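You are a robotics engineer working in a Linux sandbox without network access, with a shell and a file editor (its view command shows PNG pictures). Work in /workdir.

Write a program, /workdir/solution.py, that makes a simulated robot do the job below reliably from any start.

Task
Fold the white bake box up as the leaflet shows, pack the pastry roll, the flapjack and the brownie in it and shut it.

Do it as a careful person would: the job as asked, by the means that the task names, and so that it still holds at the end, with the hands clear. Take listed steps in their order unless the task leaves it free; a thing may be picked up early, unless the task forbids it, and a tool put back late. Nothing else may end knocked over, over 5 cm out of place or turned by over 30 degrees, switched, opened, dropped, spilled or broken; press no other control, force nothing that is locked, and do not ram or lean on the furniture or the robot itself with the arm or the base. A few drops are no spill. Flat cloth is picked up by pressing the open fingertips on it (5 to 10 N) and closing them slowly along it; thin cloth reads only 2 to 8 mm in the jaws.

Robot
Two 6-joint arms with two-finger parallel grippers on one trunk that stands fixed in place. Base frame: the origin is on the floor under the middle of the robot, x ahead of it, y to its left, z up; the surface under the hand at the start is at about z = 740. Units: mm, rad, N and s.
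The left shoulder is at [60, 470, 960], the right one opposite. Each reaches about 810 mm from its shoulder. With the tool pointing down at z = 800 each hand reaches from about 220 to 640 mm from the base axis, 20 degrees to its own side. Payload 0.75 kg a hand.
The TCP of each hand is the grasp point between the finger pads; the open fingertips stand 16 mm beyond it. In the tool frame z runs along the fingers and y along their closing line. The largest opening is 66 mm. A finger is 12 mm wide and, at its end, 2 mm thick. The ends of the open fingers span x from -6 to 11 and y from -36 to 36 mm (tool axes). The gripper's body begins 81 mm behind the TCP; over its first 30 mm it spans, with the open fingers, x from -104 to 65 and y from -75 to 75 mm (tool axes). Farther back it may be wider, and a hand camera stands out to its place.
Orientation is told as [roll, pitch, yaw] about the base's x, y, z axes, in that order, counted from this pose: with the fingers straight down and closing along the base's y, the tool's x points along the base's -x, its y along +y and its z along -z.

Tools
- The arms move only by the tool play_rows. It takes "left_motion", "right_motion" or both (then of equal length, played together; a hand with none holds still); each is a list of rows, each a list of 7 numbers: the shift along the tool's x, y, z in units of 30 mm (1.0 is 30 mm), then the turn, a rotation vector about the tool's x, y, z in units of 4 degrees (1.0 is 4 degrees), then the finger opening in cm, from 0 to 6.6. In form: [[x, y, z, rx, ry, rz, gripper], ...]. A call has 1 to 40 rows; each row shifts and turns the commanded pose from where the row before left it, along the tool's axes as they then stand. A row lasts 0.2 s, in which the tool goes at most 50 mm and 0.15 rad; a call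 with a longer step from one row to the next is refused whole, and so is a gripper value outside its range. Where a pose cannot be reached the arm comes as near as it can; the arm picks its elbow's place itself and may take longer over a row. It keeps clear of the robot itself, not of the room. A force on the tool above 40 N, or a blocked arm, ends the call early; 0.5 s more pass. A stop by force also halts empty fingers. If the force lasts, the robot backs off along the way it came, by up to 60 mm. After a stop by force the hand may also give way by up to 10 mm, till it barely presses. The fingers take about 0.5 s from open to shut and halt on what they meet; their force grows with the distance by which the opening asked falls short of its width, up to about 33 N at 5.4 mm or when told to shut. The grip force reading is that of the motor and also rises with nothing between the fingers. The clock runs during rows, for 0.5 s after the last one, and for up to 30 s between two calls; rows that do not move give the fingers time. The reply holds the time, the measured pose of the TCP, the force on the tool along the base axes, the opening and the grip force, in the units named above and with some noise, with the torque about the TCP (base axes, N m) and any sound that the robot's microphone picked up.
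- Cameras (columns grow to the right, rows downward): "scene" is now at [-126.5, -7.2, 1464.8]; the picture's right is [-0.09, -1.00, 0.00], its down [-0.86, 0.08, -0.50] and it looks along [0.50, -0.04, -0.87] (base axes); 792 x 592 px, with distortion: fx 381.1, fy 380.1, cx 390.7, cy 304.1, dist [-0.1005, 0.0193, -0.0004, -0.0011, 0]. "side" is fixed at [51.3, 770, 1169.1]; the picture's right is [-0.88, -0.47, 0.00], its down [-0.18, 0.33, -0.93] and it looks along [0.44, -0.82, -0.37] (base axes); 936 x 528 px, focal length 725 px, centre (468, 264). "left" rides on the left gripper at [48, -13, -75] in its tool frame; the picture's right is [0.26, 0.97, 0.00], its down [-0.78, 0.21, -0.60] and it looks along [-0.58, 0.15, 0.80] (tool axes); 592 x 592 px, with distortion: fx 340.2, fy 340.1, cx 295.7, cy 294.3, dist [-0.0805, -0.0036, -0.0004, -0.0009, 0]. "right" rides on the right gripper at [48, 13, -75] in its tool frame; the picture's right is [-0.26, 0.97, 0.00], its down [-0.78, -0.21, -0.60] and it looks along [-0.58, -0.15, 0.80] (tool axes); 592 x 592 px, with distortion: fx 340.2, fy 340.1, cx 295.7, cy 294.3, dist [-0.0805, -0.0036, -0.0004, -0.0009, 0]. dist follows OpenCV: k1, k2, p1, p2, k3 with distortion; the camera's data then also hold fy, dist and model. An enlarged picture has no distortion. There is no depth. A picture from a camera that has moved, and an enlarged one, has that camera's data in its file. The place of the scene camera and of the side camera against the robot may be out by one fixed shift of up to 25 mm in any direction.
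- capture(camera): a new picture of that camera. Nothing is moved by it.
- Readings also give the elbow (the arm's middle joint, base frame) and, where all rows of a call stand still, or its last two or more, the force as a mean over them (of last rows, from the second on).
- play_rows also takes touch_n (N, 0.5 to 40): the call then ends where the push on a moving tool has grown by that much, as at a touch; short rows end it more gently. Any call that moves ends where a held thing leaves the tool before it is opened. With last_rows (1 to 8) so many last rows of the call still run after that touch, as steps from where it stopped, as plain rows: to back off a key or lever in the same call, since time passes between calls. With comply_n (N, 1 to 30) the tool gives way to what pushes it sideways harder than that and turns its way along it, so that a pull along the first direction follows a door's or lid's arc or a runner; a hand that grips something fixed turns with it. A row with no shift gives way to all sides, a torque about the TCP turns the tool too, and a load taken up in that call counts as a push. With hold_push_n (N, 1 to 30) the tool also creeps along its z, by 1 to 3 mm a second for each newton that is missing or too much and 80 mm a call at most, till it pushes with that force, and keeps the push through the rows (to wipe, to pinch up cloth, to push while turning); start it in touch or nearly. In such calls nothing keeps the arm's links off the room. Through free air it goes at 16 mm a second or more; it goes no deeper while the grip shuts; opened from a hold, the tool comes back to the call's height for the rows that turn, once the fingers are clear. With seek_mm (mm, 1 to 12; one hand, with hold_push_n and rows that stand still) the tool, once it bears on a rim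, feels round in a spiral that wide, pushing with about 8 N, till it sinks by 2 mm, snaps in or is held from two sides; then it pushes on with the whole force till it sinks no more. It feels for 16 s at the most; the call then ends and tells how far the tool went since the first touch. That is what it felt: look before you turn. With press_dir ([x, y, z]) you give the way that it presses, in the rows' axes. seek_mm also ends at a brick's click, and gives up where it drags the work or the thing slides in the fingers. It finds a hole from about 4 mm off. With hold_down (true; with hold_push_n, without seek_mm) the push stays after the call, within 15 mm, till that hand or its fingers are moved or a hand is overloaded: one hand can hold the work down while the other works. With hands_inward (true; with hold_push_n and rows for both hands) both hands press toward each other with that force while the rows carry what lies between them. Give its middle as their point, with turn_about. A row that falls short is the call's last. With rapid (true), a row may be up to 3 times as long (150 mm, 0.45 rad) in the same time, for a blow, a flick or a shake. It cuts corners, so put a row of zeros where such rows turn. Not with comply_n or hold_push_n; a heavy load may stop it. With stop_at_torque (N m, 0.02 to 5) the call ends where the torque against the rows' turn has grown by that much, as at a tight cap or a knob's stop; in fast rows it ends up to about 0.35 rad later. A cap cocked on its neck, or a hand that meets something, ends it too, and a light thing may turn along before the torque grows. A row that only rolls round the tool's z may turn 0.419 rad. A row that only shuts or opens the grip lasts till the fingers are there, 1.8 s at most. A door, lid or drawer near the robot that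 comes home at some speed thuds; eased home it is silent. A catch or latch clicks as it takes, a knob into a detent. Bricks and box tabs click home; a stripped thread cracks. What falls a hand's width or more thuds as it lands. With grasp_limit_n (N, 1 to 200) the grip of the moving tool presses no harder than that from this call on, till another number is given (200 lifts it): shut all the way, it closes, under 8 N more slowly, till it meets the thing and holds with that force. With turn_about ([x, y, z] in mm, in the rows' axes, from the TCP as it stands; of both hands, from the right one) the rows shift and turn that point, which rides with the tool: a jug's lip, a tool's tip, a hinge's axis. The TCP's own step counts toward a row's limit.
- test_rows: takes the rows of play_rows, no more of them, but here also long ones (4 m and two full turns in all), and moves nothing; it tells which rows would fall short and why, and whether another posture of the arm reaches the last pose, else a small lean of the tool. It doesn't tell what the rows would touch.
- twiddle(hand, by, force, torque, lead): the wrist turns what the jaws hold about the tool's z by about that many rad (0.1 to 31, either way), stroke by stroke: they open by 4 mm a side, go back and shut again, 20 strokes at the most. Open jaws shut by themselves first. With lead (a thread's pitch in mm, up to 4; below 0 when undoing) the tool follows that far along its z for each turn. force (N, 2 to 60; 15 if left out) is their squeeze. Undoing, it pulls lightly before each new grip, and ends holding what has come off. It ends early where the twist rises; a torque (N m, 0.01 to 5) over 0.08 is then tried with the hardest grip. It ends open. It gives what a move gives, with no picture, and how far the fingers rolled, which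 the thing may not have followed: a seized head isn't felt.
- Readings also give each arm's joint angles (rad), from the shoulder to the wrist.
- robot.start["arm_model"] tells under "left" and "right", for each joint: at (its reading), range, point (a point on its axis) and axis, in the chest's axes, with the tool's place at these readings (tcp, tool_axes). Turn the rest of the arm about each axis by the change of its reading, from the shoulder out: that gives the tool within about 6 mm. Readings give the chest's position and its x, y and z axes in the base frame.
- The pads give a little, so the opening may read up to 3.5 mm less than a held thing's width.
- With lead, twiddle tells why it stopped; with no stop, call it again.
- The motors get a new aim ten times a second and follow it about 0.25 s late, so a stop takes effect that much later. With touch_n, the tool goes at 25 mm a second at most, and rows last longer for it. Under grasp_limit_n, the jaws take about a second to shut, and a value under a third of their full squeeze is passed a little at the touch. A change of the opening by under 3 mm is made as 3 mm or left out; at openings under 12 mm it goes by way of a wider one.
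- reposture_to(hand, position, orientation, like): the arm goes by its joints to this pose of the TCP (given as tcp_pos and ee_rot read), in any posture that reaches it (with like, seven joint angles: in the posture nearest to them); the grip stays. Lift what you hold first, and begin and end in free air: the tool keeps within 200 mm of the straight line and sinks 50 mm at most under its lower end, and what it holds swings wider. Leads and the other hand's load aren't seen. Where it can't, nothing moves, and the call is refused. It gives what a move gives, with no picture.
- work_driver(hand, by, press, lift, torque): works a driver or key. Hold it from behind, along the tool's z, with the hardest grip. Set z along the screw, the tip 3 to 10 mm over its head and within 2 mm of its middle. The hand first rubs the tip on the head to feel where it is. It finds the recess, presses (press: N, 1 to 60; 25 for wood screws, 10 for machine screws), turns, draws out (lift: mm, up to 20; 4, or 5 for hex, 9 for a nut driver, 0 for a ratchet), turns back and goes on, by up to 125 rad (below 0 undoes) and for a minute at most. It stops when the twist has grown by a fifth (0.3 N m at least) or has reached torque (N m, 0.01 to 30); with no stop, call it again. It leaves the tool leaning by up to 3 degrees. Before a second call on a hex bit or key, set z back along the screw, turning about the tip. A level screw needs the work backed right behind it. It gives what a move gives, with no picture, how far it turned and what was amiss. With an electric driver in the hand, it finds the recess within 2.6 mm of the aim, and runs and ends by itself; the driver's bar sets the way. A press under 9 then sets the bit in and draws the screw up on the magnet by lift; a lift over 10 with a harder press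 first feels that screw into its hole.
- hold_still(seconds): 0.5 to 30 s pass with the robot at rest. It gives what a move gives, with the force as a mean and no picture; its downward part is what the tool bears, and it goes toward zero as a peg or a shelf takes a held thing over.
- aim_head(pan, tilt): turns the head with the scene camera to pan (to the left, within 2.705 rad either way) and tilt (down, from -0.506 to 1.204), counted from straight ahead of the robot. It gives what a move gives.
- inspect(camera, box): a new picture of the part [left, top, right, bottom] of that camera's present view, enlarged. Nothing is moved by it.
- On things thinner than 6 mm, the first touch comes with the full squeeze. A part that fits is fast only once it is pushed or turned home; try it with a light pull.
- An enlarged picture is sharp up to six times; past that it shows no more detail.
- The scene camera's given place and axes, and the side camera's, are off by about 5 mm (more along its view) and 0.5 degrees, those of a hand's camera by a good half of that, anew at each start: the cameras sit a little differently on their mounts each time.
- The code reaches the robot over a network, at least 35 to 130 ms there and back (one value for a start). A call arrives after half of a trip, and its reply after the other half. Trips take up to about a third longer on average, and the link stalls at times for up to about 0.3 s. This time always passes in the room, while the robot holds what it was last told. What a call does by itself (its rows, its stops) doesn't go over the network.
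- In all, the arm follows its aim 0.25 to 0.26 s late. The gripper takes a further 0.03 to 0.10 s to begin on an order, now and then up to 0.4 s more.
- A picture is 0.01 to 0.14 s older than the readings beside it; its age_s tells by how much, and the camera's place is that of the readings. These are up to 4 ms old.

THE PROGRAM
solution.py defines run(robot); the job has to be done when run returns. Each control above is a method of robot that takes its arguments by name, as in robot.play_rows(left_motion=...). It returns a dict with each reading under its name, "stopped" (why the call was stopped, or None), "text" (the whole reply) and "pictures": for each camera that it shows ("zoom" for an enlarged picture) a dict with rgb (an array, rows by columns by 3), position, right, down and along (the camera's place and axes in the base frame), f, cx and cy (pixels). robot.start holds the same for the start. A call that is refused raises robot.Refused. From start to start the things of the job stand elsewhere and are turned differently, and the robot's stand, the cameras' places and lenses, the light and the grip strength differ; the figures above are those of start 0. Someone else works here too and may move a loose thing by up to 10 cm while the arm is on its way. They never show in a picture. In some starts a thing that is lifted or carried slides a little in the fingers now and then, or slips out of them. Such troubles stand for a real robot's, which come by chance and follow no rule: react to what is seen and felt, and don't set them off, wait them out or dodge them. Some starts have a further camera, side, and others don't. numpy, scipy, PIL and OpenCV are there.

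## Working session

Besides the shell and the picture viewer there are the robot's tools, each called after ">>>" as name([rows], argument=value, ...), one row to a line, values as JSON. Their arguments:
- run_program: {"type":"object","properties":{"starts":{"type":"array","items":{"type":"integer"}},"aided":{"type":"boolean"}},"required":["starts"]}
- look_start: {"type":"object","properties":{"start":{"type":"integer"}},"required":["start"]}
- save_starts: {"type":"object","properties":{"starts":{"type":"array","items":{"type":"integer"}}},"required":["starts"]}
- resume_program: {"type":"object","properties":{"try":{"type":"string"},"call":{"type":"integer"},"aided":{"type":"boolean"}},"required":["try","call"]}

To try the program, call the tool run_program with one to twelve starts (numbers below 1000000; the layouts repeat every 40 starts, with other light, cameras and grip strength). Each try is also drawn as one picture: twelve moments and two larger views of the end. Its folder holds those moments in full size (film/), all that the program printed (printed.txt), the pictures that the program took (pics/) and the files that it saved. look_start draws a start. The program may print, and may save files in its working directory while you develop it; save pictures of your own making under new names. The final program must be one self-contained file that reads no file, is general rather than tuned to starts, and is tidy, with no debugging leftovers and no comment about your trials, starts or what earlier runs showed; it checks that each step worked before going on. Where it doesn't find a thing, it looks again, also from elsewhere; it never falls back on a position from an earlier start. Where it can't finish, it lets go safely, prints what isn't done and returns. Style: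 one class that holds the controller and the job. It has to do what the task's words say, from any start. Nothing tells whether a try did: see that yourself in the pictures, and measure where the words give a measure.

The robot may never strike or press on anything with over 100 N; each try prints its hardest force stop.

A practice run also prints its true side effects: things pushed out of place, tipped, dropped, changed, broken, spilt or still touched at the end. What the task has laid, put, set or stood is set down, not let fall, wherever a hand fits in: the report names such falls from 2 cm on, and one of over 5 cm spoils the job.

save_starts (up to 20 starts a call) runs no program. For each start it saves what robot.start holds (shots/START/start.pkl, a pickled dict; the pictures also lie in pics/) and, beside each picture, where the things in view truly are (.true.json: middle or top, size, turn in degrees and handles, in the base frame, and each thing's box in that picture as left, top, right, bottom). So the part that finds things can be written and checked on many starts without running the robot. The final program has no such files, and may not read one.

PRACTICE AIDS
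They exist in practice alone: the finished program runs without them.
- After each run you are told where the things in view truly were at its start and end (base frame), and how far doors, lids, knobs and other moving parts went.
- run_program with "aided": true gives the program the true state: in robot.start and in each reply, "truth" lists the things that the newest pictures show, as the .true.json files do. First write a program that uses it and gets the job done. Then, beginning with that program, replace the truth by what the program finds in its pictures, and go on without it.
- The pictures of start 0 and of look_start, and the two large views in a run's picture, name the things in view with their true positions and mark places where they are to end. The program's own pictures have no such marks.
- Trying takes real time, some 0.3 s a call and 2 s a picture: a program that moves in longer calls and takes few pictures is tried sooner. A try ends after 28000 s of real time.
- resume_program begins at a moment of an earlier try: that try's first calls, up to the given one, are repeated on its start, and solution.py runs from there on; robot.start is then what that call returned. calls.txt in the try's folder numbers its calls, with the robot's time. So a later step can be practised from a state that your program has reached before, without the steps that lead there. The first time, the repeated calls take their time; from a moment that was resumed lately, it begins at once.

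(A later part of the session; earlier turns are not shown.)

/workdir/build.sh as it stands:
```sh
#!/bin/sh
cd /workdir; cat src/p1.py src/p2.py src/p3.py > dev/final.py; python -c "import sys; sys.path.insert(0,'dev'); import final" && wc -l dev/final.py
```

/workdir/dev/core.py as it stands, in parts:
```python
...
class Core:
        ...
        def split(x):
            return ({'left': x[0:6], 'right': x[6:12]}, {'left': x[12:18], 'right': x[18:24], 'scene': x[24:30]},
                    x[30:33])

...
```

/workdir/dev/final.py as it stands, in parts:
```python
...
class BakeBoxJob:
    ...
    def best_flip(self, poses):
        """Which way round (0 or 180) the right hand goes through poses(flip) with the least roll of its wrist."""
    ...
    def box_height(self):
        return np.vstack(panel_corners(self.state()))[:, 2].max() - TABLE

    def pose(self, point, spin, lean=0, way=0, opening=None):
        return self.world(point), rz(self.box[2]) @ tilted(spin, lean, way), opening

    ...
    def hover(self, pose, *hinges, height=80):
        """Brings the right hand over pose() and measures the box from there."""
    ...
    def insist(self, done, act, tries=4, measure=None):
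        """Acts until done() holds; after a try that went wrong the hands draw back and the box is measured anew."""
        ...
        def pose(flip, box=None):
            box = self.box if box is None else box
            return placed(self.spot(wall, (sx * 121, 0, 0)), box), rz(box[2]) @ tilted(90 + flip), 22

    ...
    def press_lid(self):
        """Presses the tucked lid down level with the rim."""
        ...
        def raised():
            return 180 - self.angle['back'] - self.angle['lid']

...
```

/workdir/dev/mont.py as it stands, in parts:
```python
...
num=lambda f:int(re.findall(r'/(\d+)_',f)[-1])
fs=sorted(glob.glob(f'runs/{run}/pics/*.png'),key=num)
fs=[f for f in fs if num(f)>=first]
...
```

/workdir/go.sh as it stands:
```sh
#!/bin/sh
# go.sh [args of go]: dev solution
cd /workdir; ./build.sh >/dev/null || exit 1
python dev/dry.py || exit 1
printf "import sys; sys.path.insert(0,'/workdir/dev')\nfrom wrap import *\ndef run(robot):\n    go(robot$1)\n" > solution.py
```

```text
truly, at the start (base frame, mm): white bake box middle [390.0, -115.0, 741.0], turned 140.0 degrees; pastry roll middle [459.0, 240.0, 758.0], turned -113.0 degrees; white bake box inside top [389.0, -117.0, 743.0], turned 140.0 degrees; flapjack middle [392.0, 274.0, 755.0], turned -122.0 degrees; brownie middle [323.0, 310.0, 756.0], turned -109.0 degrees; baking sheet middle [392.0, 274.0, 744.0], turned -117.0 degrees; white bake box right side middle [300.0, -41.0, 741.0], turned to 0.0 degrees (shut 90.0, open 0.0); white bake box back wall middle [327.0, -192.0, 741.0], turned to -0.0 degrees (shut 90.0, open 0.0); white bake box right back ear middle [237.0, -117.0, 741.0], turned to 0.0 degrees (shut 90.0, open 0.0); white bake box front wall middle [454.0, -38.0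, 741.0], turned to -0.0 degrees (shut 90.0, open 0.0); white bake box right front ear middle [364.0, 36.0, 741.0], turned to -0.0 degrees (shut 90.0, open 0.0); white bake box wall top middle [472.0, -16.0, 741.0], turned to -0.0 degrees (shut 90.0, open 0.0); white bake box left side middle [481.0, -190.0, 741.0], turned to 0.0 degrees (shut 90.0, open 0.0); white bake box lid middle [266.0, -265.0, 741.0], turned to 0.0 degrees (shut 90.0, open 0.0); white bake box inner wall middle [490.0, 6.0, 741.0], turned to -0.0 degrees (shut 90.0, open 0.0); white bake box right lid wing middle [183.0, -200.0, 741.0], turned to 0.0 degrees (shut 90.0, open 0.0)
truly, at the end (base frame, mm): white bake box middle [359.0, -145.0, 741.0], turned -164.0 degrees; pastry roll middle [306.0, -159.0, 757.0], turned -71.0 degrees; white bake box inside top [360.0, -146.0, 743.0], turned -164.0 degrees; flapjack middle [415.0, -133.0, 754.0], turned 106.0 degrees; brownie middle [367.0, -156.0, 755.0], turned -163.0 degrees; orange t-shirt middle [534.0, 604.0, 775.0], its own corners (two of the hem, then the upper outer ends) [[593.0, 629.0, 741.0], [543.0, 581.0, 741.0], [428.0, 615.0, 741.0], [509.0, 643.0, 741.0]], the middle of its top edge [518.0, 625.0, 817.0], 17% lying open; baking sheet middle [392.0, 274.0, 744.0], turned -117.0 degrees; lens cloth middle [487.0, -726.0, 756.0], its own corners [[459.0, -651.0, 741.0], [468.0, -732.0, 741.0], [552.0, -842.0, 741.0], [429.0, -752.0, 741.0]], 24% lying open; white bake box right back ear middle [318.0, -231.0, 767.0], turned to 89.4 degrees (shut 90.0, open 0.0); white bake box back wall middle [380.0, -217.0, 767.0], turned to 87.5 degrees (shut 90.0, open 0.0); white bake box right lid wing middle [277.0, -173.0, 773.0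], turned to 91.2 degrees (shut 90.0, open 0.0); white bake box right side middle [271.0, -171.0, 767.0], turned to 89.3 degrees (shut 90.0, open 0.0); white bake box left back ear middle [440.0, -195.0, 767.0], turned to 89.4 degrees (shut 90.0, open 0.0)
truly, parts that move: white bake box right side turns from 90 (shut) to 0 (open) degrees: 0 at the start, 0 to 135.3 on the way, 89.3 at the end; white bake box back wall turns from 90 (shut) to 0 (open) degrees: -0 at the start, -0.9 to 90.5 on the way, 87.5 at the end; white bake box right back ear turns from 90 (shut) to 0 (open) degrees: 0 at the start, -1.4 to 152.3 on the way, 89.4 at the end; white bake box front wall turns from 90 (shut) to 0 (open) degrees: -0 at the start, -1.1 to 103.6 on the way, 89.4 at the end; white bake box right front ear turns from 90 (shut) to 0 (open) degrees: -0 at the start, -1.3 to 149.8 on the way, 89.6 at the end; white bake box wall top turns from 90 (shut) to 0 (open) degrees: -0 at the start, -0.4 to 97.8 on the way, 90.2 at the end; white bake box left side turns from 90 (shut) to 0 (open) degrees: 0 at the start, 0 to 139.8 on the way, 89.3 at the end; white bake box lid turns from 90 (shut) to 0 (open) degrees: 0 at the start, -0.4 to 92.4 on the way, 92.4 at the end
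done: find the flat box
done: measure the right arm
done: draw the box near
done: fold up the nearer side
done: turn the box square
done: measure both arms
done: fold up the other side
done: fold in the right ears
done: fold in the left ears
done: raise the front wall
trying again, as the finger is caught on top of the wall
done: lock the front wall
done: fold the right wing
done: fold the left wing
done: fold the flap
done: raise the back wall
done: pack the pastry roll
done: pack the flapjack
done: pack the brownie
done: shut the lid

start 129: the program ran to its end; ended at 2338 s after 1024 calls; force stops 0; side effects: none; picture: runs/092_start129/film.png
truly, at the start (base frame, mm): white bake box middle [421.0, -256.0, 741.0], turned 157.0 degrees; pastry roll middle [423.0, 109.0, 758.0], turned 164.0 degrees; white bake box inside top [420.0, -258.0, 743.0], turned 157.0 degrees; flapjack middle [448.0, 180.0, 755.0], turned 155.0 degrees; brownie middle [475.0, 253.0, 756.0], turned 168.0 degrees; white bake box right side middle [313.0, -210.0, 741.0], turned to 0.0 degrees (shut 90.0, open 0.0); white bake box right front ear middle [353.0, -118.0, 741.0], turned to -0.0 degrees (shut 90.0, open 0.0); white bake box front wall middle [460.0, -165.0, 741.0], turned to -0.0 degrees (shut 90.0, open 0.0); white bake box right back ear middle [274.0, -301.0, 741.0], turned to 0.0 degrees (shut 90.0, open 0.0); white bake box wall top middle [472.0, -138.0, 741.0], turned to -0.0 degrees (shut 90.0, open 0.0); baking sheet middle [448.0, 180.0, 744.0], turned 160.0 degrees; white bake box back wall middle [381.0, -348.0, 741.0], turned to -0.0 degrees (shut 90.0, open 0.0); white bake box inner wall middle [483.0, -112.0, 741.0], turned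 to -0.0 degrees (shut 90.0, open 0.0); white bake box left side middle [529.0, -303.0, 741.0], turned to 0.0 degrees (shut 90.0, open 0.0); white bake box left front ear middle [568.0, -211.0, 741.0], turned to -0.0 degrees (shut 90.0, open 0.0); white bake box right lid wing middle [245.0, -396.0, 741.0], turned to 0.0 degrees (shut 90.0, open 0.0)
truly, at the end (base frame, mm): white bake box middle [361.0, -143.0, 741.0], turned -162.0 degrees; pastry roll middle [310.0, -170.0, 757.0], turned 112.0 degrees; white bake box inside top [361.0, -145.0, 743.0], turned -162.0 degrees; flapjack middle [417.0, -134.0, 754.0], turned 108.0 degrees; brownie middle [367.0, -160.0, 755.0], turned 107.0 degrees; orange t-shirt middle [534.0, 454.0, 775.0], its own corners (two of the hem, then the upper outer ends) [[594.0, 478.0, 741.0], [543.0, 431.0, 741.0], [428.0, 465.0, 741.0], [510.0, 493.0, 741.0]], the middle of its top edge [518.0, 475.0, 817.0], 17% lying open; white bake box right back ear middle [322.0, -230.0, 767.0], turned to 89.5 degrees (shut 90.0, open 0.0); baking sheet middle [448.0, 180.0, 744.0], turned 160.0 degrees; white bake box back wall middle [383.0, -215.0, 767.0], turned to 87.6 degrees (shut 90.0, open 0.0); lens cloth middle [487.0, -876.0, 756.0], its own corners [[459.0, -802.0, 741.0], [467.0, -883.0, 741.0], [551.0, -992.0, 741.0], [429.0, -902.0, 741.0]], 24% lying open; white bake box right lid wing middle [280.0, -174.0, 771.0], turned to 91.3 degrees (shut 90.0, open 0.0); white bake box right side middle [273.0, -171.0, 767.0], turned to 89.5 degrees (shut 90.0, open 0.0); white bake box left back ear middle [442.0, -192.0, 767.0], turned to 89.5 degrees (shut 90.0, open 0.0)
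truly, parts that move: white bake box right side turns from 90 (shut) to 0 (open) degrees: 0 at the start, 0 to 140.6 on the way, 89.5 at the end; white bake box right front ear turns from 90 (shut) to 0 (open) degrees: -0 at the start, -9 to 142.1 on the way, 89.6 at the end; white bake box front wall turns from 90 (shut) to 0 (open) degrees: -0 at the start, -1.8 to 94.3 on the way, 89.4 at the end; white bake box right back ear turns from 90 (shut) to 0 (open) degrees: 0 at the start, -9.3 to 152.5 on the way, 89.5 at the end; white bake box wall top turns from 90 (shut) to 0 (open) degrees: -0 at the start, -0.5 to 97.7 on the way, 89.2 at the end; white bake box back wall turns from 90 (shut) to 0 (open) degrees: -0 at the start, -0.7 to 90.5 on the way, 87.6 at the end; white bake box inner wall turns from 90 (shut) to 0 (open) degrees: -0 at the start, -0 to 109.1 on the way, 90 at the end; white bake box left side turns from 90 (shut) to 0 (open) degrees: 0 at the start, 0 to 140.8 on the way, 89.5 at the end
done: find the flat box
done: measure the right arm
done: draw the box near
done: fold up the nearer side
done: turn the box square
done: measure both arms
done: fold up the other side
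done: fold in the right ears
done: fold in the left ears
done: raise the front wall
done: lock the front wall
done: fold the right wing
done: fold the left wing
done: fold the flap
done: raise the back wall
done: pack the pastry roll
done: pack the flapjack
done: pack the brownie
done: shut the lid

start 130: the program ran to its end; ended at 2257 s after 959 calls; force stops 1, the hardest at 40 N; side effects: none; picture: runs/092_start130/film.png
truly, at the start (base frame, mm): white bake box middle [397.0, -114.0, 741.0], turned 154.0 degrees; pastry roll middle [502.0, 290.0, 758.0], turned 21.0 degrees; white bake box inside top [396.0, -116.0, 743.0], turned 154.0 degrees; flapjack middle [524.0, 218.0, 755.0], turned 12.0 degrees; brownie middle [547.0, 143.0, 756.0], turned 25.0 degrees; white bake box right side middle [292.0, -62.0, 741.0], turned to 0.0 degrees (shut 90.0, open 0.0); white bake box right front ear middle [337.0, 27.0, 741.0], turned to -0.0 degrees (shut 90.0, open 0.0); white bake box front wall middle [441.0, -25.0, 741.0], turned to -0.0 degrees (shut 90.0, open 0.0); white bake box right back ear middle [248.0, -151.0, 741.0], turned to 0.0 degrees (shut 90.0, open 0.0); white bake box wall top middle [454.0, 1.0, 741.0], turned to -0.0 degrees (shut 90.0, open 0.0); white bake box back wall middle [353.0, -204.0, 741.0], turned to -0.0 degrees (shut 90.0, open 0.0); white bake box inner wall middle [467.0, 26.0, 741.0], turned to -0.0 degrees (shut 90.0, open 0.0); white bake box left side middle [502.0, -166.0, 741.0], turned to 0.0 degrees (shut 90.0, open 0.0); white bake box left front ear middle [546.0, -77.0, 741.0], turned to -0.0 degrees (shut 90.0, open 0.0); white bake box right lid wing middle [214.0, -244.0,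 741.0], turned to 0.0 degrees (shut 90.0, open 0.0); white bake box left back ear middle [458.0, -255.0, 741.0], turned to 0.0 degrees (shut 90.0, open 0.0)
truly, at the end (base frame, mm): white bake box middle [354.0, -138.0, 741.0], turned -161.0 degrees; pastry roll middle [300.0, -162.0, 757.0], turned -69.0 degrees; white bake box inside top [355.0, -139.0, 743.0], turned -161.0 degrees; flapjack middle [410.0, -128.0, 754.0], turned -73.0 degrees; brownie middle [359.0, -149.0, 755.0], turned 19.0 degrees; orange t-shirt middle [534.0, 504.0, 775.0], its own corners (two of the hem, then the upper outer ends) [[594.0, 528.0, 741.0], [543.0, 481.0, 741.0], [428.0, 515.0, 741.0], [510.0, 543.0, 741.0]], the middle of its top edge [518.0, 525.0, 817.0], 17% lying open; lens cloth middle [487.0, -826.0, 756.0], its own corners [[459.0, -752.0, 741.0], [467.0, -833.0, 741.0], [551.0, -942.0, 741.0], [429.0, -852.0, 741.0]], 24% lying open; white bake box right back ear middle [317.0, -226.0, 767.0], turned to 89.5 degrees (shut 90.0, open 0.0); baking sheet middle [524.0, 218.0, 744.0], turned 17.0 degrees; white bake box back wall middle [379.0, -209.0, 767.0], turned to 88.4 degrees (shut 90.0, open 0.0); white bake box right lid wing middle [274.0, -168.0, 775.0], turned to 92.5 degrees (shut 90.0, open 0.0); white bake box right side middle [267.0, -168.0, 767.0], turned to 89.1 degrees (shut 90.0, open 0.0)
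truly, parts that move: white bake box right side turns from 90 (shut) to 0 (open) degrees: 0 at the start, 0 to 139.9 on the way, 89.1 at the end; white bake box right front ear turns from 90 (shut) to 0 (open) degrees: -0 at the start, -7.5 to 142.3 on the way, 89.6 at the end; white bake box front wall turns from 90 (shut) to 0 (open) degrees: -0 at the start, -2.2 to 94.9 on the way, 89.5 at the end; white bake box right back ear turns from 90 (shut) to 0 (open) degrees: 0 at the start, -7.7 to 153.1 on the way, 89.5 at the end; white bake box wall top turns from 90 (shut) to 0 (open) degrees: -0 at the start, -0.4 to 88.6 on the way, 84.5 at the end; white bake box back wall turns from 90 (shut) to 0 (open) degrees: -0 at the start, -0.8 to 90.5 on the way, 88.4 at the end; white bake box inner wall turns from 90 (shut) to 0 (open) degrees: -0 at the start, -0 to 120.9 on the way, 94.7 at the end; white bake box left side turns from 90 (shut) to 0 (open) degrees: 0 at the start, 0 to 141 on the way, 89.1 at the end
done: find the flat box
done: measure the right arm
done: draw the box near
done: fold up the nearer side
done: turn the box square
done: measure both arms
done: fold up the other side
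done: fold in the right ears
done: fold in the left ears
done: raise the front wall
pressing no harder, as stopped in row 1 (right hand): the force on the tool passed its limit at 40 N (the readings are from after the stop); the commanded pose is now the measured one
done: lock the front wall
done: fold the right wing
done: fold the left wing
done: fold the flap
done: raise the back wall
done: pack the pastry roll
done: pack the flapjack
done: pack the brownie
done: shut the lid

start 131: the program ran to its end; ended at 2168 s after 947 calls; force stops 1, the hardest at 40 N; side effects: none; picture: runs/092_start131/film.png
truly, at the start (base frame, mm): white bake box middle [404.0, -85.0, 741.0], turned 178.0 degrees; pastry roll middle [397.0, 326.0, 758.0], turned 32.0 degrees; white bake box inside top [404.0, -87.0, 743.0], turned 178.0 degrees; flapjack middle [433.0, 260.0, 755.0], turned 23.0 degrees; brownie middle [470.0, 192.0, 756.0], turned 36.0 degrees; baking sheet middle [433.0, 260.0, 744.0], turned 28.0 degrees; white bake box right side middle [287.0, -81.0, 741.0], turned to 0.0 degrees (shut 90.0, open 0.0); white bake box inner wall middle [409.0, 72.0, 741.0], turned to -0.0 degrees (shut 90.0, open 0.0); white bake box right front ear middle [290.0, 19.0, 741.0], turned to -0.0 degrees (shut 90.0, open 0.0); white bake box right back ear middle [283.0, -181.0, 741.0], turned to 0.0 degrees (shut 90.0, open 0.0); white bake box wall top middle [408.0, 43.0, 741.0], turned to -0.0 degrees (shut 90.0, open 0.0); white bake box front wall middle [407.0, 14.0, 741.0], turned to -0.0 degrees (shut 90.0, open 0.0); white bake box back wall middle [400.0, -185.0, 741.0], turned to -0.0 degrees (shut 90.0, open 0.0); white bake box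 right lid wing middle [291.0, -279.0, 741.0], turned to 0.0 degrees (shut 90.0, open 0.0); white bake box left front ear middle [524.0, 10.0, 741.0], turned to -0.0 degrees (shut 90.0, open 0.0); white bake box lid middle [397.0, -280.0, 741.0], turned to 0.0 degrees (shut 90.0, open 0.0)
truly, at the end (base frame, mm): white bake box middle [366.0, -133.0, 741.0], turned -161.0 degrees; pastry roll middle [312.0, -156.0, 757.0], turned -70.0 degrees; white bake box inside top [367.0, -134.0, 743.0], turned -161.0 degrees; flapjack middle [420.0, -120.0, 754.0], turned -70.0 degrees; brownie middle [372.0, -147.0, 755.0], turned 19.0 degrees; orange t-shirt middle [534.0, 554.0, 775.0], its own corners (two of the hem, then the upper outer ends) [[594.0, 578.0, 741.0], [543.0, 531.0, 741.0], [428.0, 565.0, 741.0], [510.0, 593.0, 741.0]], the middle of its top edge [518.0, 575.0, 817.0], 17% lying open; baking sheet middle [433.0, 260.0, 744.0], turned 28.0 degrees; lens cloth middle [487.0, -776.0, 756.0], its own corners [[459.0, -702.0, 741.0], [467.0, -783.0, 741.0], [551.0, -892.0, 741.0], [429.0, -802.0, 741.0]], 24% lying open; white bake box right back ear middle [329.0, -220.0, 767.0], turned to 89.4 degrees (shut 90.0, open 0.0); white bake box back wall middle [391.0, -204.0, 767.0], turned to 87.5 degrees (shut 90.0, open 0.0); white bake box right lid wing middle [285.0, -165.0, 773.0], turned to 90.2 degrees (shut 90.0, open 0.0); white bake box right side middle [279.0, -162.0, 767.0], turned to 89.3 degrees (shut 90.0, open 0.0)
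truly, parts that move: white bake box right side turns from 90 (shut) to 0 (open) degrees: 0 at the start, 0 to 140.4 on the way, 89.3 at the end; white bake box inner wall turns from 90 (shut) to 0 (open) degrees: -0 at the start, -1.1 to 122 on the way, 94 at the end; white bake box right front ear turns from 90 (shut) to 0 (open) degrees: -0 at the start, -8.8 to 143 on the way, 89.6 at the end; white bake box right back ear turns from 90 (shut) to 0 (open) degrees: 0 at the start, -9 to 152.9 on the way, 89.4 at the end; white bake box wall top turns from 90 (shut) to 0 (open) degrees: -0 at the start, -0.4 to 89.4 on the way, 85.2 at the end; white bake box front wall turns from 90 (shut) to 0 (open) degrees: -0 at the start, -1.3 to 93.7 on the way, 89.5 at the end; white bake box back wall turns from 90 (shut) to 0 (open) degrees: -0 at the start, -1.1 to 90.5 on the way, 87.5 at the end; white bake box right lid wing turns from 90 (shut) to 0 (open) degrees: 0 at the start, 0 to 153.3 on the way, 90.2 at the end
done: find the flat box
done: measure the right arm
done: draw the box near
done: fold up the nearer side
done: turn the box square
done: measure both arms
done: fold up the other side
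done: fold in the right ears
done: fold in the left ears
done: raise the front wall
pressing no harder, as stopped in row 1 (right hand): the force on the tool passed its limit at 40 N (the readings are from after the stop); the commanded pose is now the measured one
done: lock the front wall
done: fold the right wing
done: fold the left wing
done: fold the flap
done: raise the back wall
done: pack the pastry roll
done: pack the flapjack
done: pack the brownie
done: shut the lid

start 132: the program ran to its end; ended at 2243 s after 976 calls; force stops 0; side effects: none; picture: runs/092_start132/film.png
truly, at the start (base frame, mm): white bake box middle [449.0, -120.0, 741.0], turned -158.0 degrees; pastry roll middle [469.0, 172.0, 758.0], turned -98.0 degrees; white bake box inside top [449.0, -122.0, 743.0], turned -158.0 degrees; flapjack middle [396.0, 188.0, 755.0], turned -107.0 degrees; brownie middle [320.0, 205.0, 756.0], turned -94.0 degrees; baking sheet middle [396.0, 188.0, 744.0], turned -102.0 degrees; white bake box right front ear middle [302.0, -72.0, 741.0], turned to -0.0 degrees (shut 90.0, open 0.0); white bake box right side middle [340.0, -164.0, 741.0], turned to 0.0 degrees (shut 90.0, open 0.0); white bake box front wall middle [411.0, -28.0, 741.0], turned to -0.0 degrees (shut 90.0, open 0.0); white bake box wall top middle [400.0, -1.0, 741.0], turned to -0.0 degrees (shut 90.0, open 0.0); white bake box inner wall middle [389.0, 25.0, 741.0], turned to -0.0 degrees (shut 90.0, open 0.0); orange t-shirt middle [584.0, 504.0, 775.0], its own corners (two of the hem, then the upper outer ends) [[643.0, 529.0, 741.0], [593.0, 481.0, 741.0], [478.0, 515.0, 741.0], [559.0, 543.0, 741.0]], the middle of its top edge [568.0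, 525.0, 817.0], 17% lying open; white bake box right back ear middle [378.0, -256.0, 741.0], turned to 0.0 degrees (shut 90.0, open 0.0); white bake box back wall middle [486.0, -212.0, 741.0], turned to -0.0 degrees (shut 90.0, open 0.0); white bake box left front ear middle [519.0, 17.0, 741.0], turned to -0.0 degrees (shut 90.0, open 0.0); white bake box left side middle [557.0, -76.0, 741.0], turned to 0.0 degrees (shut 90.0, open 0.0)
truly, at the end (base frame, mm): white bake box middle [357.0, -139.0, 741.0], turned -161.0 degrees; pastry roll middle [302.0, -164.0, 757.0], turned -64.0 degrees; white bake box inside top [358.0, -140.0, 743.0], turned -161.0 degrees; flapjack middle [412.0, -126.0, 754.0], turned -75.0 degrees; brownie middle [364.0, -155.0, 755.0], turned -161.0 degrees; orange t-shirt middle [584.0, 504.0, 775.0], its own corners (two of the hem, then the upper outer ends) [[643.0, 529.0, 741.0], [593.0, 481.0, 741.0], [478.0, 515.0, 741.0], [559.0, 543.0, 741.0]], the middle of its top edge [568.0, 525.0, 817.0], 17% lying open; white bake box right back ear middle [320.0, -226.0, 767.0], turned to 89.4 degrees (shut 90.0, open 0.0); baking sheet middle [396.0, 188.0, 744.0], turned -102.0 degrees; white bake box back wall middle [382.0, -210.0, 767.0], turned to 87.3 degrees (shut 90.0, open 0.0); lens cloth middle [537.0, -826.0, 756.0], its own corners [[509.0, -751.0, 741.0], [518.0, -832.0, 741.0], [602.0, -942.0, 741.0], [479.0, -852.0, 741.0]], 24% lying open; white bake box right lid wing middle [275.0, -170.0, 777.0], turned to 87.8 degrees (shut 90.0, open 0.0); white bake box right side middle [270.0, -168.0, 767.0], turned to 89.2 degrees (shut 90.0, open 0.0)
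truly, parts that move: white bake box right front ear turns from 90 (shut) to 0 (open) degrees: -0 at the start, -4.7 to 139.6 on the way, 89.6 at the end; white bake box right side turns from 90 (shut) to 0 (open) degrees: 0 at the start, 0 to 137.9 on the way, 89.2 at the end; white bake box front wall turns from 90 (shut) to 0 (open) degrees: -0 at the start, -2.1 to 97.2 on the way, 89.4 at the end; white bake box wall top turns from 90 (shut) to 0 (open) degrees: -0 at the start, -0.3 to 98 on the way, 88.4 at the end; white bake box inner wall turns from 90 (shut) to 0 (open) degrees: -0 at the start, -0 to 110.1 on the way, 90.8 at the end; white bake box right back ear turns from 90 (shut) to 0 (open) degrees: 0 at the start, -4.8 to 152.2 on the way, 89.4 at the end; white bake box back wall turns from 90 (shut) to 0 (open) degrees: -0 at the start, -0.9 to 90.5 on the way, 87.3 at the end; white bake box left front ear turns from 90 (shut) to 0 (open) degrees: -0 at the start, -10.6 to 137.9 on the way, 89.6 at the end
done: find the flat box
done: measure the right arm
done: draw the box near
done: fold up the nearer side
done: turn the box square
done: measure both arms
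done: fold up the other side
done: fold in the right ears
done: fold in the left ears
done: raise the front wall
done: lock the front wall
done: fold the right wing
done: fold the left wing
done: fold the flap
done: raise the back wall
done: pack the pastry roll
done: pack the flapjack
done: pack the brownie
done: shut the lid

start 133: the program ran to its end; ended at 2271 s after 1002 calls; force stops 2, the hardest at 40 N; side effects: none; picture: runs/092_start133/film.png
truly, at the start (base frame, mm): white bake box middle [437.0, -146.0, 741.0], turned -161.0 degrees; pastry roll middle [523.0, 175.0, 758.0], turned -105.0 degrees; white bake box inside top [437.0, -147.0, 743.0], turned -161.0 degrees; flapjack middle [453.0, 200.0, 755.0], turned -114.0 degrees; brownie middle [379.0, 226.0, 756.0], turned -101.0 degrees; baking sheet middle [453.0, 200.0, 744.0], turned -109.0 degrees; white bake box inner wall middle [385.0, 3.0, 741.0], turned to -0.0 degrees (shut 90.0, open 0.0); white bake box right side middle [326.0, -184.0, 741.0], turned to 0.0 degrees (shut 90.0, open 0.0); white bake box right front ear middle [293.0, -90.0, 741.0], turned to -0.0 degrees (shut 90.0, open 0.0); white bake box wall top middle [394.0, -24.0, 741.0], turned to -0.0 degrees (shut 90.0, open 0.0); white bake box front wall middle [404.0, -51.0, 741.0], turned to -0.0 degrees (shut 90.0, open 0.0); white bake box right back ear middle [359.0, -278.0, 741.0], turned to 0.0 degrees (shut 90.0, open 0.0); white bake box back wall middle [469.0, -240.0, 741.0], turned to -0.0 degrees (shut 90.0, open 0.0); white bake box left front ear middle [514.0, -13.0, 741.0], turned to -0.0 degrees (shut 90.0, open 0.0); white bake box left side middle [547.0, -107.0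, 741.0], turned to 0.0 degrees (shut 90.0, open 0.0); white bake box right lid wing middle [401.0, -367.0, 741.0], turned to 0.0 degrees (shut 90.0, open 0.0)
truly, at the end (base frame, mm): white bake box middle [365.0, -135.0, 741.0], turned -160.0 degrees; pastry roll middle [310.0, -157.0, 757.0], turned -67.0 degrees; white bake box inside top [366.0, -137.0, 743.0], turned -160.0 degrees; flapjack middle [421.0, -123.0, 754.0], turned -75.0 degrees; brownie middle [373.0, -151.0, 755.0], turned -161.0 degrees; orange t-shirt middle [584.0, 504.0, 775.0], its own corners (two of the hem, then the upper outer ends) [[644.0, 528.0, 741.0], [593.0, 481.0, 741.0], [478.0, 515.0, 741.0], [560.0, 543.0, 741.0]], the middle of its top edge [568.0, 525.0, 817.0], 17% lying open; white bake box right back ear middle [330.0, -224.0, 767.0], turned to 89.4 degrees (shut 90.0, open 0.0); baking sheet middle [453.0, 200.0, 744.0], turned -109.0 degrees; lens cloth middle [537.0, -826.0, 756.0], its own corners [[509.0, -752.0, 741.0], [517.0, -833.0, 741.0], [601.0, -942.0, 741.0], [479.0, -852.0, 741.0]], 24% lying open; white bake box back wall middle [391.0, -206.0, 767.0], turned to 87.6 degrees (shut 90.0, open 0.0); white bake box right lid wing middle [285.0, -169.0, 771.0], turned to 90.4 degrees (shut 90.0, open 0.0); white bake box right side middle [279.0, -167.0, 767.0], turned to 89.5 degrees (shut 90.0, open 0.0)
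truly, parts that move: white bake box inner wall turns from 90 (shut) to 0 (open) degrees: -0 at the start, -0 to 108.6 on the way, 88.8 at the end; white bake box right side turns from 90 (shut) to 0 (open) degrees: 0 at the start, 0 to 140.8 on the way, 89.5 at the end; white bake box right front ear turns from 90 (shut) to 0 (open) degrees: -0 at the start, -9.6 to 142.2 on the way, 89.6 at the end; white bake box wall top turns from 90 (shut) to 0 (open) degrees: -0 at the start, -0.4 to 96.7 on the way, 90.4 at the end; white bake box front wall turns from 90 (shut) to 0 (open) degrees: -0 at the start, -1.6 to 94.5 on the way, 89.4 at the end; white bake box right back ear turns from 90 (shut) to 0 (open) degrees: 0 at the start, -9.8 to 152.4 on the way, 89.4 at the end; white bake box back wall turns from 90 (shut) to 0 (open) degrees: -0 at the start, -0.9 to 90.5 on the way, 87.6 at the end; white bake box left front ear turns from 90 (shut) to 0 (open) degrees: -0 at the start, -7.7 to 140.8 on the way, 89.6 at the end
done: find the flat box
done: measure the right arm
done: draw the box near
done: fold up the nearer side
done: turn the box square
done: measure both arms
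done: fold up the other side
done: fold in the right ears
done: fold in the left ears
done: raise the front wall
trying again, as stopped in row 2 (right hand): the force on the tool passed its limit at 40 N (the readings are from after the stop); the commanded pose is now the measured one
pressing no harder, as stopped in row 1 (right hand): the force on the tool passed its limit at 40 N (the readings are from after the stop); the commanded pose is now the measured one
done: lock the front wall
done: fold the right wing
done: fold the left wing
done: fold the flap
done: raise the back wall
done: pack the pastry roll
done: pack the flapjack
done: pack the brownie
done: shut the lid

start 134: the program ran to its end; ended at 2101 s after 930 calls; force stops 1, the hardest at 40 N; side effects: none; picture: runs/092_start134/film.png
truly, at the start (base frame, mm): white bake box middle [412.0, -156.0, 741.0], turned 167.0 degrees; pastry roll middle [448.0, 158.0, 758.0], turned -147.0 degrees; white bake box inside top [412.0, -158.0, 743.0], turned 167.0 degrees; flapjack middle [412.0, 224.0, 755.0], turned -156.0 degrees; brownie middle [374.0, 292.0, 756.0], turned -143.0 degrees; baking sheet middle [412.0, 224.0, 744.0], turned -151.0 degrees; white bake box right side middle [298.0, -130.0, 741.0], turned to 0.0 degrees (shut 90.0, open 0.0); white bake box right back ear middle [276.0, -227.0, 741.0], turned to 0.0 degrees (shut 90.0, open 0.0); white bake box right front ear middle [320.0, -32.0, 741.0], turned to -0.0 degrees (shut 90.0, open 0.0); white bake box back wall middle [390.0, -253.0, 741.0], turned to -0.0 degrees (shut 90.0, open 0.0); white bake box front wall middle [434.0, -59.0, 741.0], turned to -0.0 degrees (shut 90.0, open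 0.0); white bake box inner wall middle [447.0, -3.0, 741.0], turned to -0.0 degrees (shut 90.0, open 0.0); white bake box wall top middle [441.0, -30.0, 741.0], turned to -0.0 degrees (shut 90.0, open 0.0); white bake box right lid wing middle [265.0, -325.0, 741.0], turned to 0.0 degrees (shut 90.0, open 0.0); white bake box left side middle [526.0, -182.0, 741.0], turned to 0.0 degrees (shut 90.0, open 0.0); white bake box lid middle [369.0, -345.0, 741.0], turned to 0.0 degrees (shut 90.0, open 0.0)
truly, at the end (base frame, mm): white bake box middle [364.0, -138.0, 741.0], turned -162.0 degrees; pastry roll middle [310.0, -164.0, 757.0], turned 115.0 degrees; white bake box inside top [365.0, -140.0, 743.0], turned -162.0 degrees; flapjack middle [421.0, -129.0, 754.0], turned 106.0 degrees; brownie middle [370.0, -149.0, 755.0], turned -161.0 degrees; orange t-shirt middle [534.0, 554.0, 775.0], its own corners (two of the hem, then the upper outer ends) [[594.0, 578.0, 741.0], [543.0, 531.0, 741.0], [428.0, 565.0, 741.0], [510.0, 593.0, 741.0]], the middle of its top edge [518.0, 575.0, 817.0], 17% lying open; lens cloth middle [487.0, -776.0, 756.0], its own corners [[459.0, -702.0, 741.0], [467.0, -783.0, 741.0], [551.0, -892.0, 741.0], [429.0, -802.0, 741.0]], 24% lying open; baking sheet middle [412.0, 224.0, 744.0], turned -151.0 degrees; white bake box right back ear middle [326.0, -225.0, 767.0], turned to 89.4 degrees (shut 90.0, open 0.0); white bake box back wall middle [388.0, -209.0, 767.0], turned to 87.3 degrees (shut 90.0, open 0.0); white bake box right lid wing middle [283.0, -168.0, 777.0], turned to 91.3 degrees (shut 90.0, open 0.0); white bake box right side middle [277.0, -167.0, 767.0], turned to 89.1 degrees (shut 90.0, open 0.0); white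 bake box left back ear middle [447.0, -185.0, 767.0], turned to 89.4 degrees (shut 90.0, open 0.0)
truly, parts that move: white bake box right side turns from 90 (shut) to 0 (open) degrees: 0 at the start, 0 to 140.3 on the way, 89.1 at the end; white bake box right back ear turns from 90 (shut) to 0 (open) degrees: 0 at the start, -8.6 to 152.2 on the way, 89.4 at the end; white bake box right front ear turns from 90 (shut) to 0 (open) degrees: -0 at the start, -8.4 to 142.1 on the way, 89.6 at the end; white bake box back wall turns from 90 (shut) to 0 (open) degrees: -0 at the start, -0.6 to 90.5 on the way, 87.3 at the end; white bake box front wall turns from 90 (shut) to 0 (open) degrees: -0 at the start, -1.2 to 92.5 on the way, 89.4 at the end; white bake box inner wall turns from 90 (shut) to 0 (open) degrees: -0 at the start, -1.1 to 110.6 on the way, 92.1 at the end; white bake box wall top turns from 90 (shut) to 0 (open) degrees: -0 at the start, -0.4 to 89.8 on the way, 87.1 at the end; white bake box right lid wing turns from 90 (shut) to 0 (open) degrees: 0 at the start, 0 to 156.9 on the way, 91.3 at the end
done: find the flat box
done: measure the right arm
done: draw the box near
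done: fold up the nearer side
done: turn the box square
done: measure both arms
done: fold up the other side
done: fold in the right ears
done: fold in the left ears
done: raise the front wall
pressing no harder, as stopped in row 1 (right hand): the force on the tool passed its limit at 40 N (the readings are from after the stop); the commanded pose is now the measured one
done: lock the front wall
done: fold the right wing
done: fold the left wing
done: fold the flap
done: raise the back wall
done: pack the pastry roll
trying again, as stopped in row 4 (left hand): the held thing left the tool; the commanded pose is now the measured one
done: pack the flapjack
done: pack the brownie
done: shut the lid
```

View /workdir/runs/092_start134/film.png

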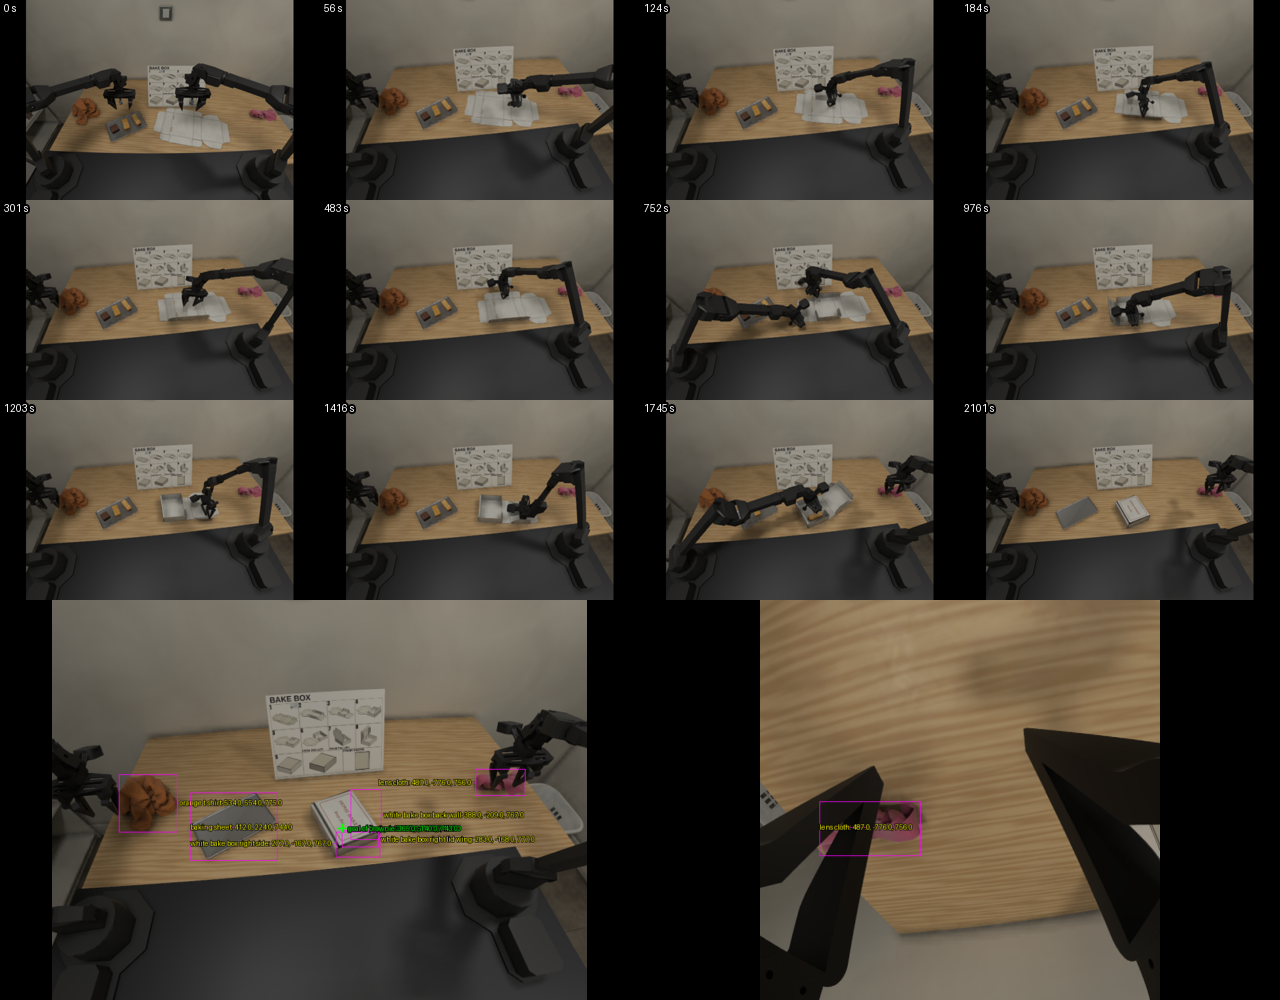

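```bash
cd /workdir; ls runs/092_start134/pics | tail -6; ls runs/092_start134/film; python - <<'EOF'
import glob,cv2,numpy as np
tiles=[]
for r in sorted(glob.glob('runs/092_*')):
    f=sorted(glob.glob(r+'/pics/*.png'),key=lambda s:int(s.split('/')[-1].split('_')[0]))[-1]
    im=cv2.imread(f); h,w=im.shape[:2]
    im=cv2.resize(im[int(h*.12):int(h*.88),int(w*.18):int(w*.82)],(400,356),interpolation=cv2.INTER_AREA)
    cv2.putText(im,r[-3:],(5,22),0,.7,(0,255,255),2); tiles.append(im)
cv2.imwrite('pics/ends092.png',np.vstack([np.hstack(tiles[i:i+4]) for i in (0,4,8)]))
EOF
```

```text
946_zoom.json
946_zoom.png
993_zoom.json
993_zoom.png
994_zoom.json
994_zoom.png
00_0s.png
01_56s.png
02_124s.png
03_184s.png
04_301s.png
05_483s.png
06_752s.png
07_976s.png
08_1203s.png
09_1416s.png
10_1745s.png
11_2101s.png
```

View /workdir/pics/ends092.png

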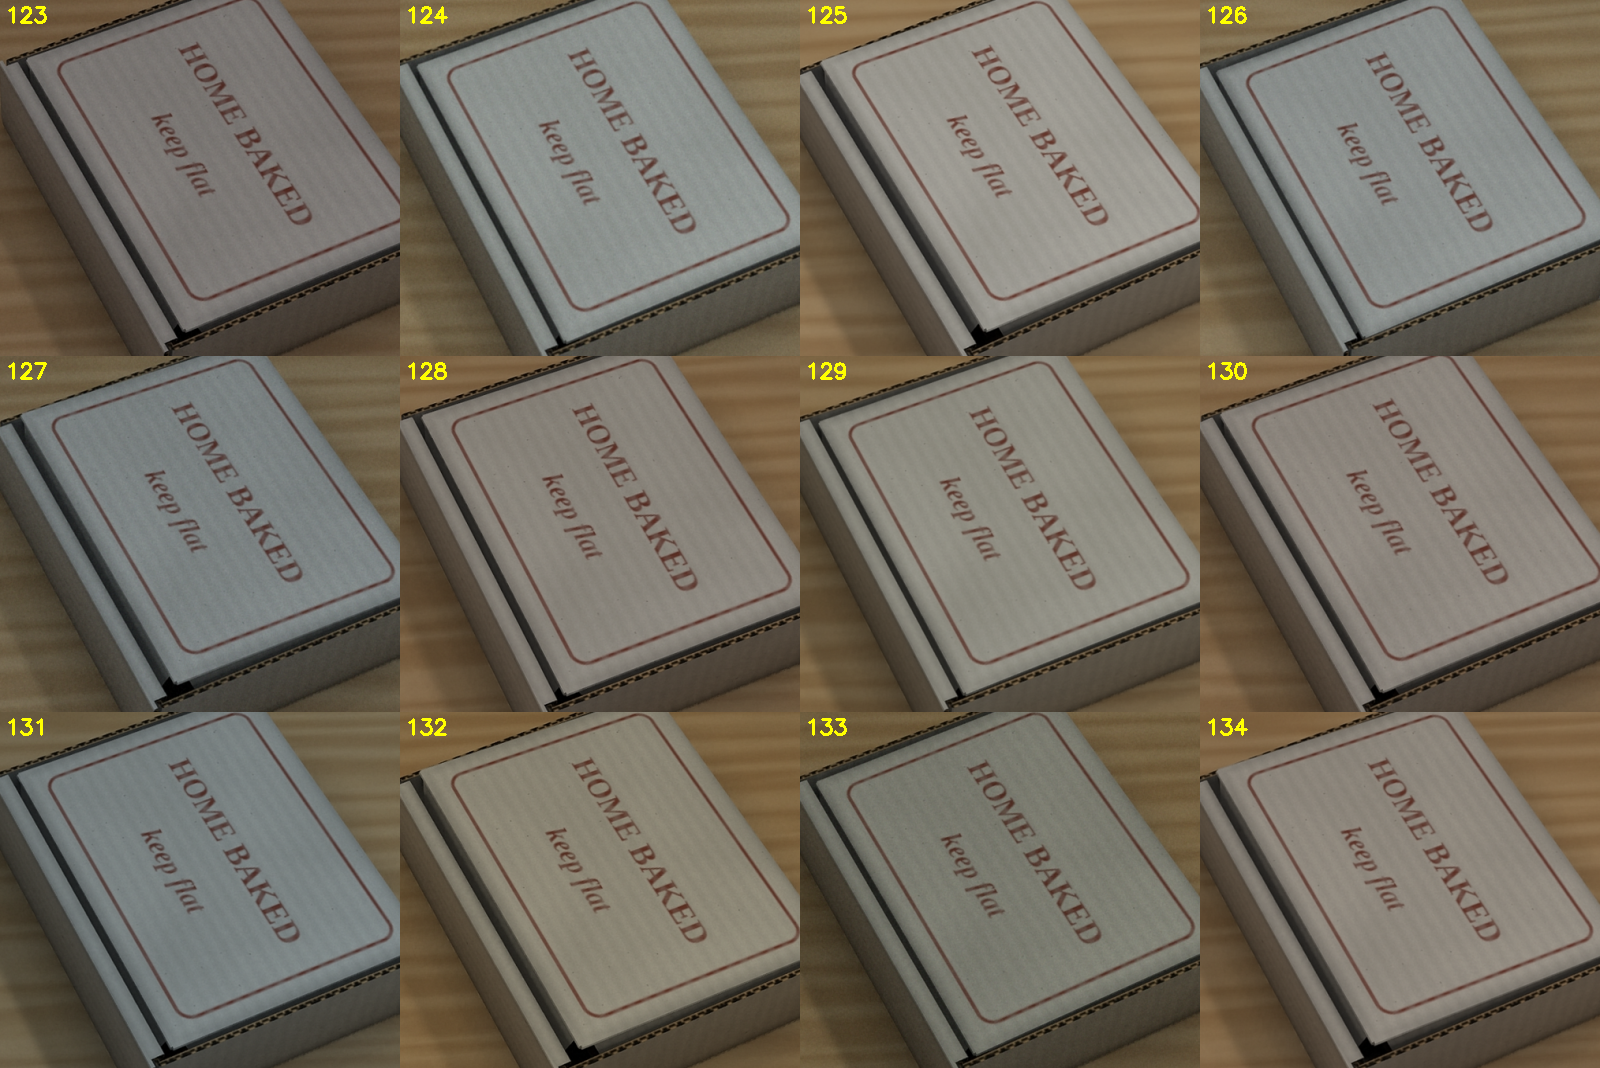

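```bash
cd /workdir; python - <<'EOF'
import sys; sys.path.insert(0,'dev'); from sub import sub
sub('p3','''        flip = self.best_flip(lambda f: [self.pose((0, 50, 54), 90 + f)])
        self.hover(lambda: self.pose((0, 50, 54), 90 + flip, opening=50), height=self.box_height() + 40)
        tip, tool, grip = self.pose((0, 50, 54), 90 + flip, opening=50)
''','''        def level(flip):
            return self.pose((0, 50, 56), 90 + flip, opening=50)

        flip = self.best_flip(lambda f: [level(f)])
        self.hover(lambda: level(flip), height=self.box_height() + 40)
        tip, tool, grip = level(flip)
''')
sub('p3','''            else:
                self.press_lid()

        self.insist(lambda: raised() < 2.5, act, 6, self.measure_lid)
''','''            else:
                pressed.append(raised())
                self.press_lid()

        pressed = []
        self.insist(lambda: raised() < (2.5 if pressed else 0.5), act, 7, self.measure_lid)
''')
EOF
./go.sh ""; cp dev/final.py solution.py; cp dev/final.py dev/final_093.py; awk 'length>120' solution.py | wc -l; sed -n '/def press_lid/,/# ------.*the job/p' solution.py
```

```text
dry (388, -37, 4) 639 calls
dry (444, -196, -156) 668 calls
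0
    def press_lid(self):
        """Presses the tucked lid down level with the rim."""
        def level(flip):
            return self.pose((0, 50, 56), 90 + flip, opening=50)

        flip = self.best_flip(lambda f: [level(f)])
        self.hover(lambda: level(flip), height=self.box_height() + 40)
        tip, tool, grip = level(flip)
        self.descend(RIGHT, (tip + 25 * EZ, tool, grip))
        self.settle(RIGHT)
        self.expect('lid', self.angle['lid'] + 5, 10)
        for height in (18, 12, 6):
            self.move(RIGHT, (tip + height * EZ,), speed=20)
            if self.lag(RIGHT)[2] > 4:
                raise RuntimeError('the lid does not give way')
        self.move(RIGHT, (tip, None, None, -1 * EZ), speed=20)
        self.wait(10)
        self.expect('lid', 92, 8)
        self.survey('lid')

    def shut(self):
        def raised():
            return 180 - self.angle['back'] - self.angle['lid']

        def act():
            if raised() > 17:
                self.place(FOR_PACKING, 25)
                self.shut_lid()
            else:
                pressed.append(raised())
                self.press_lid()

        pressed = []
        self.insist(lambda: raised() < (2.5 if pressed else 0.5), act, 7, self.measure_lid)

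    # ------------------------------------------------------------ the job
```

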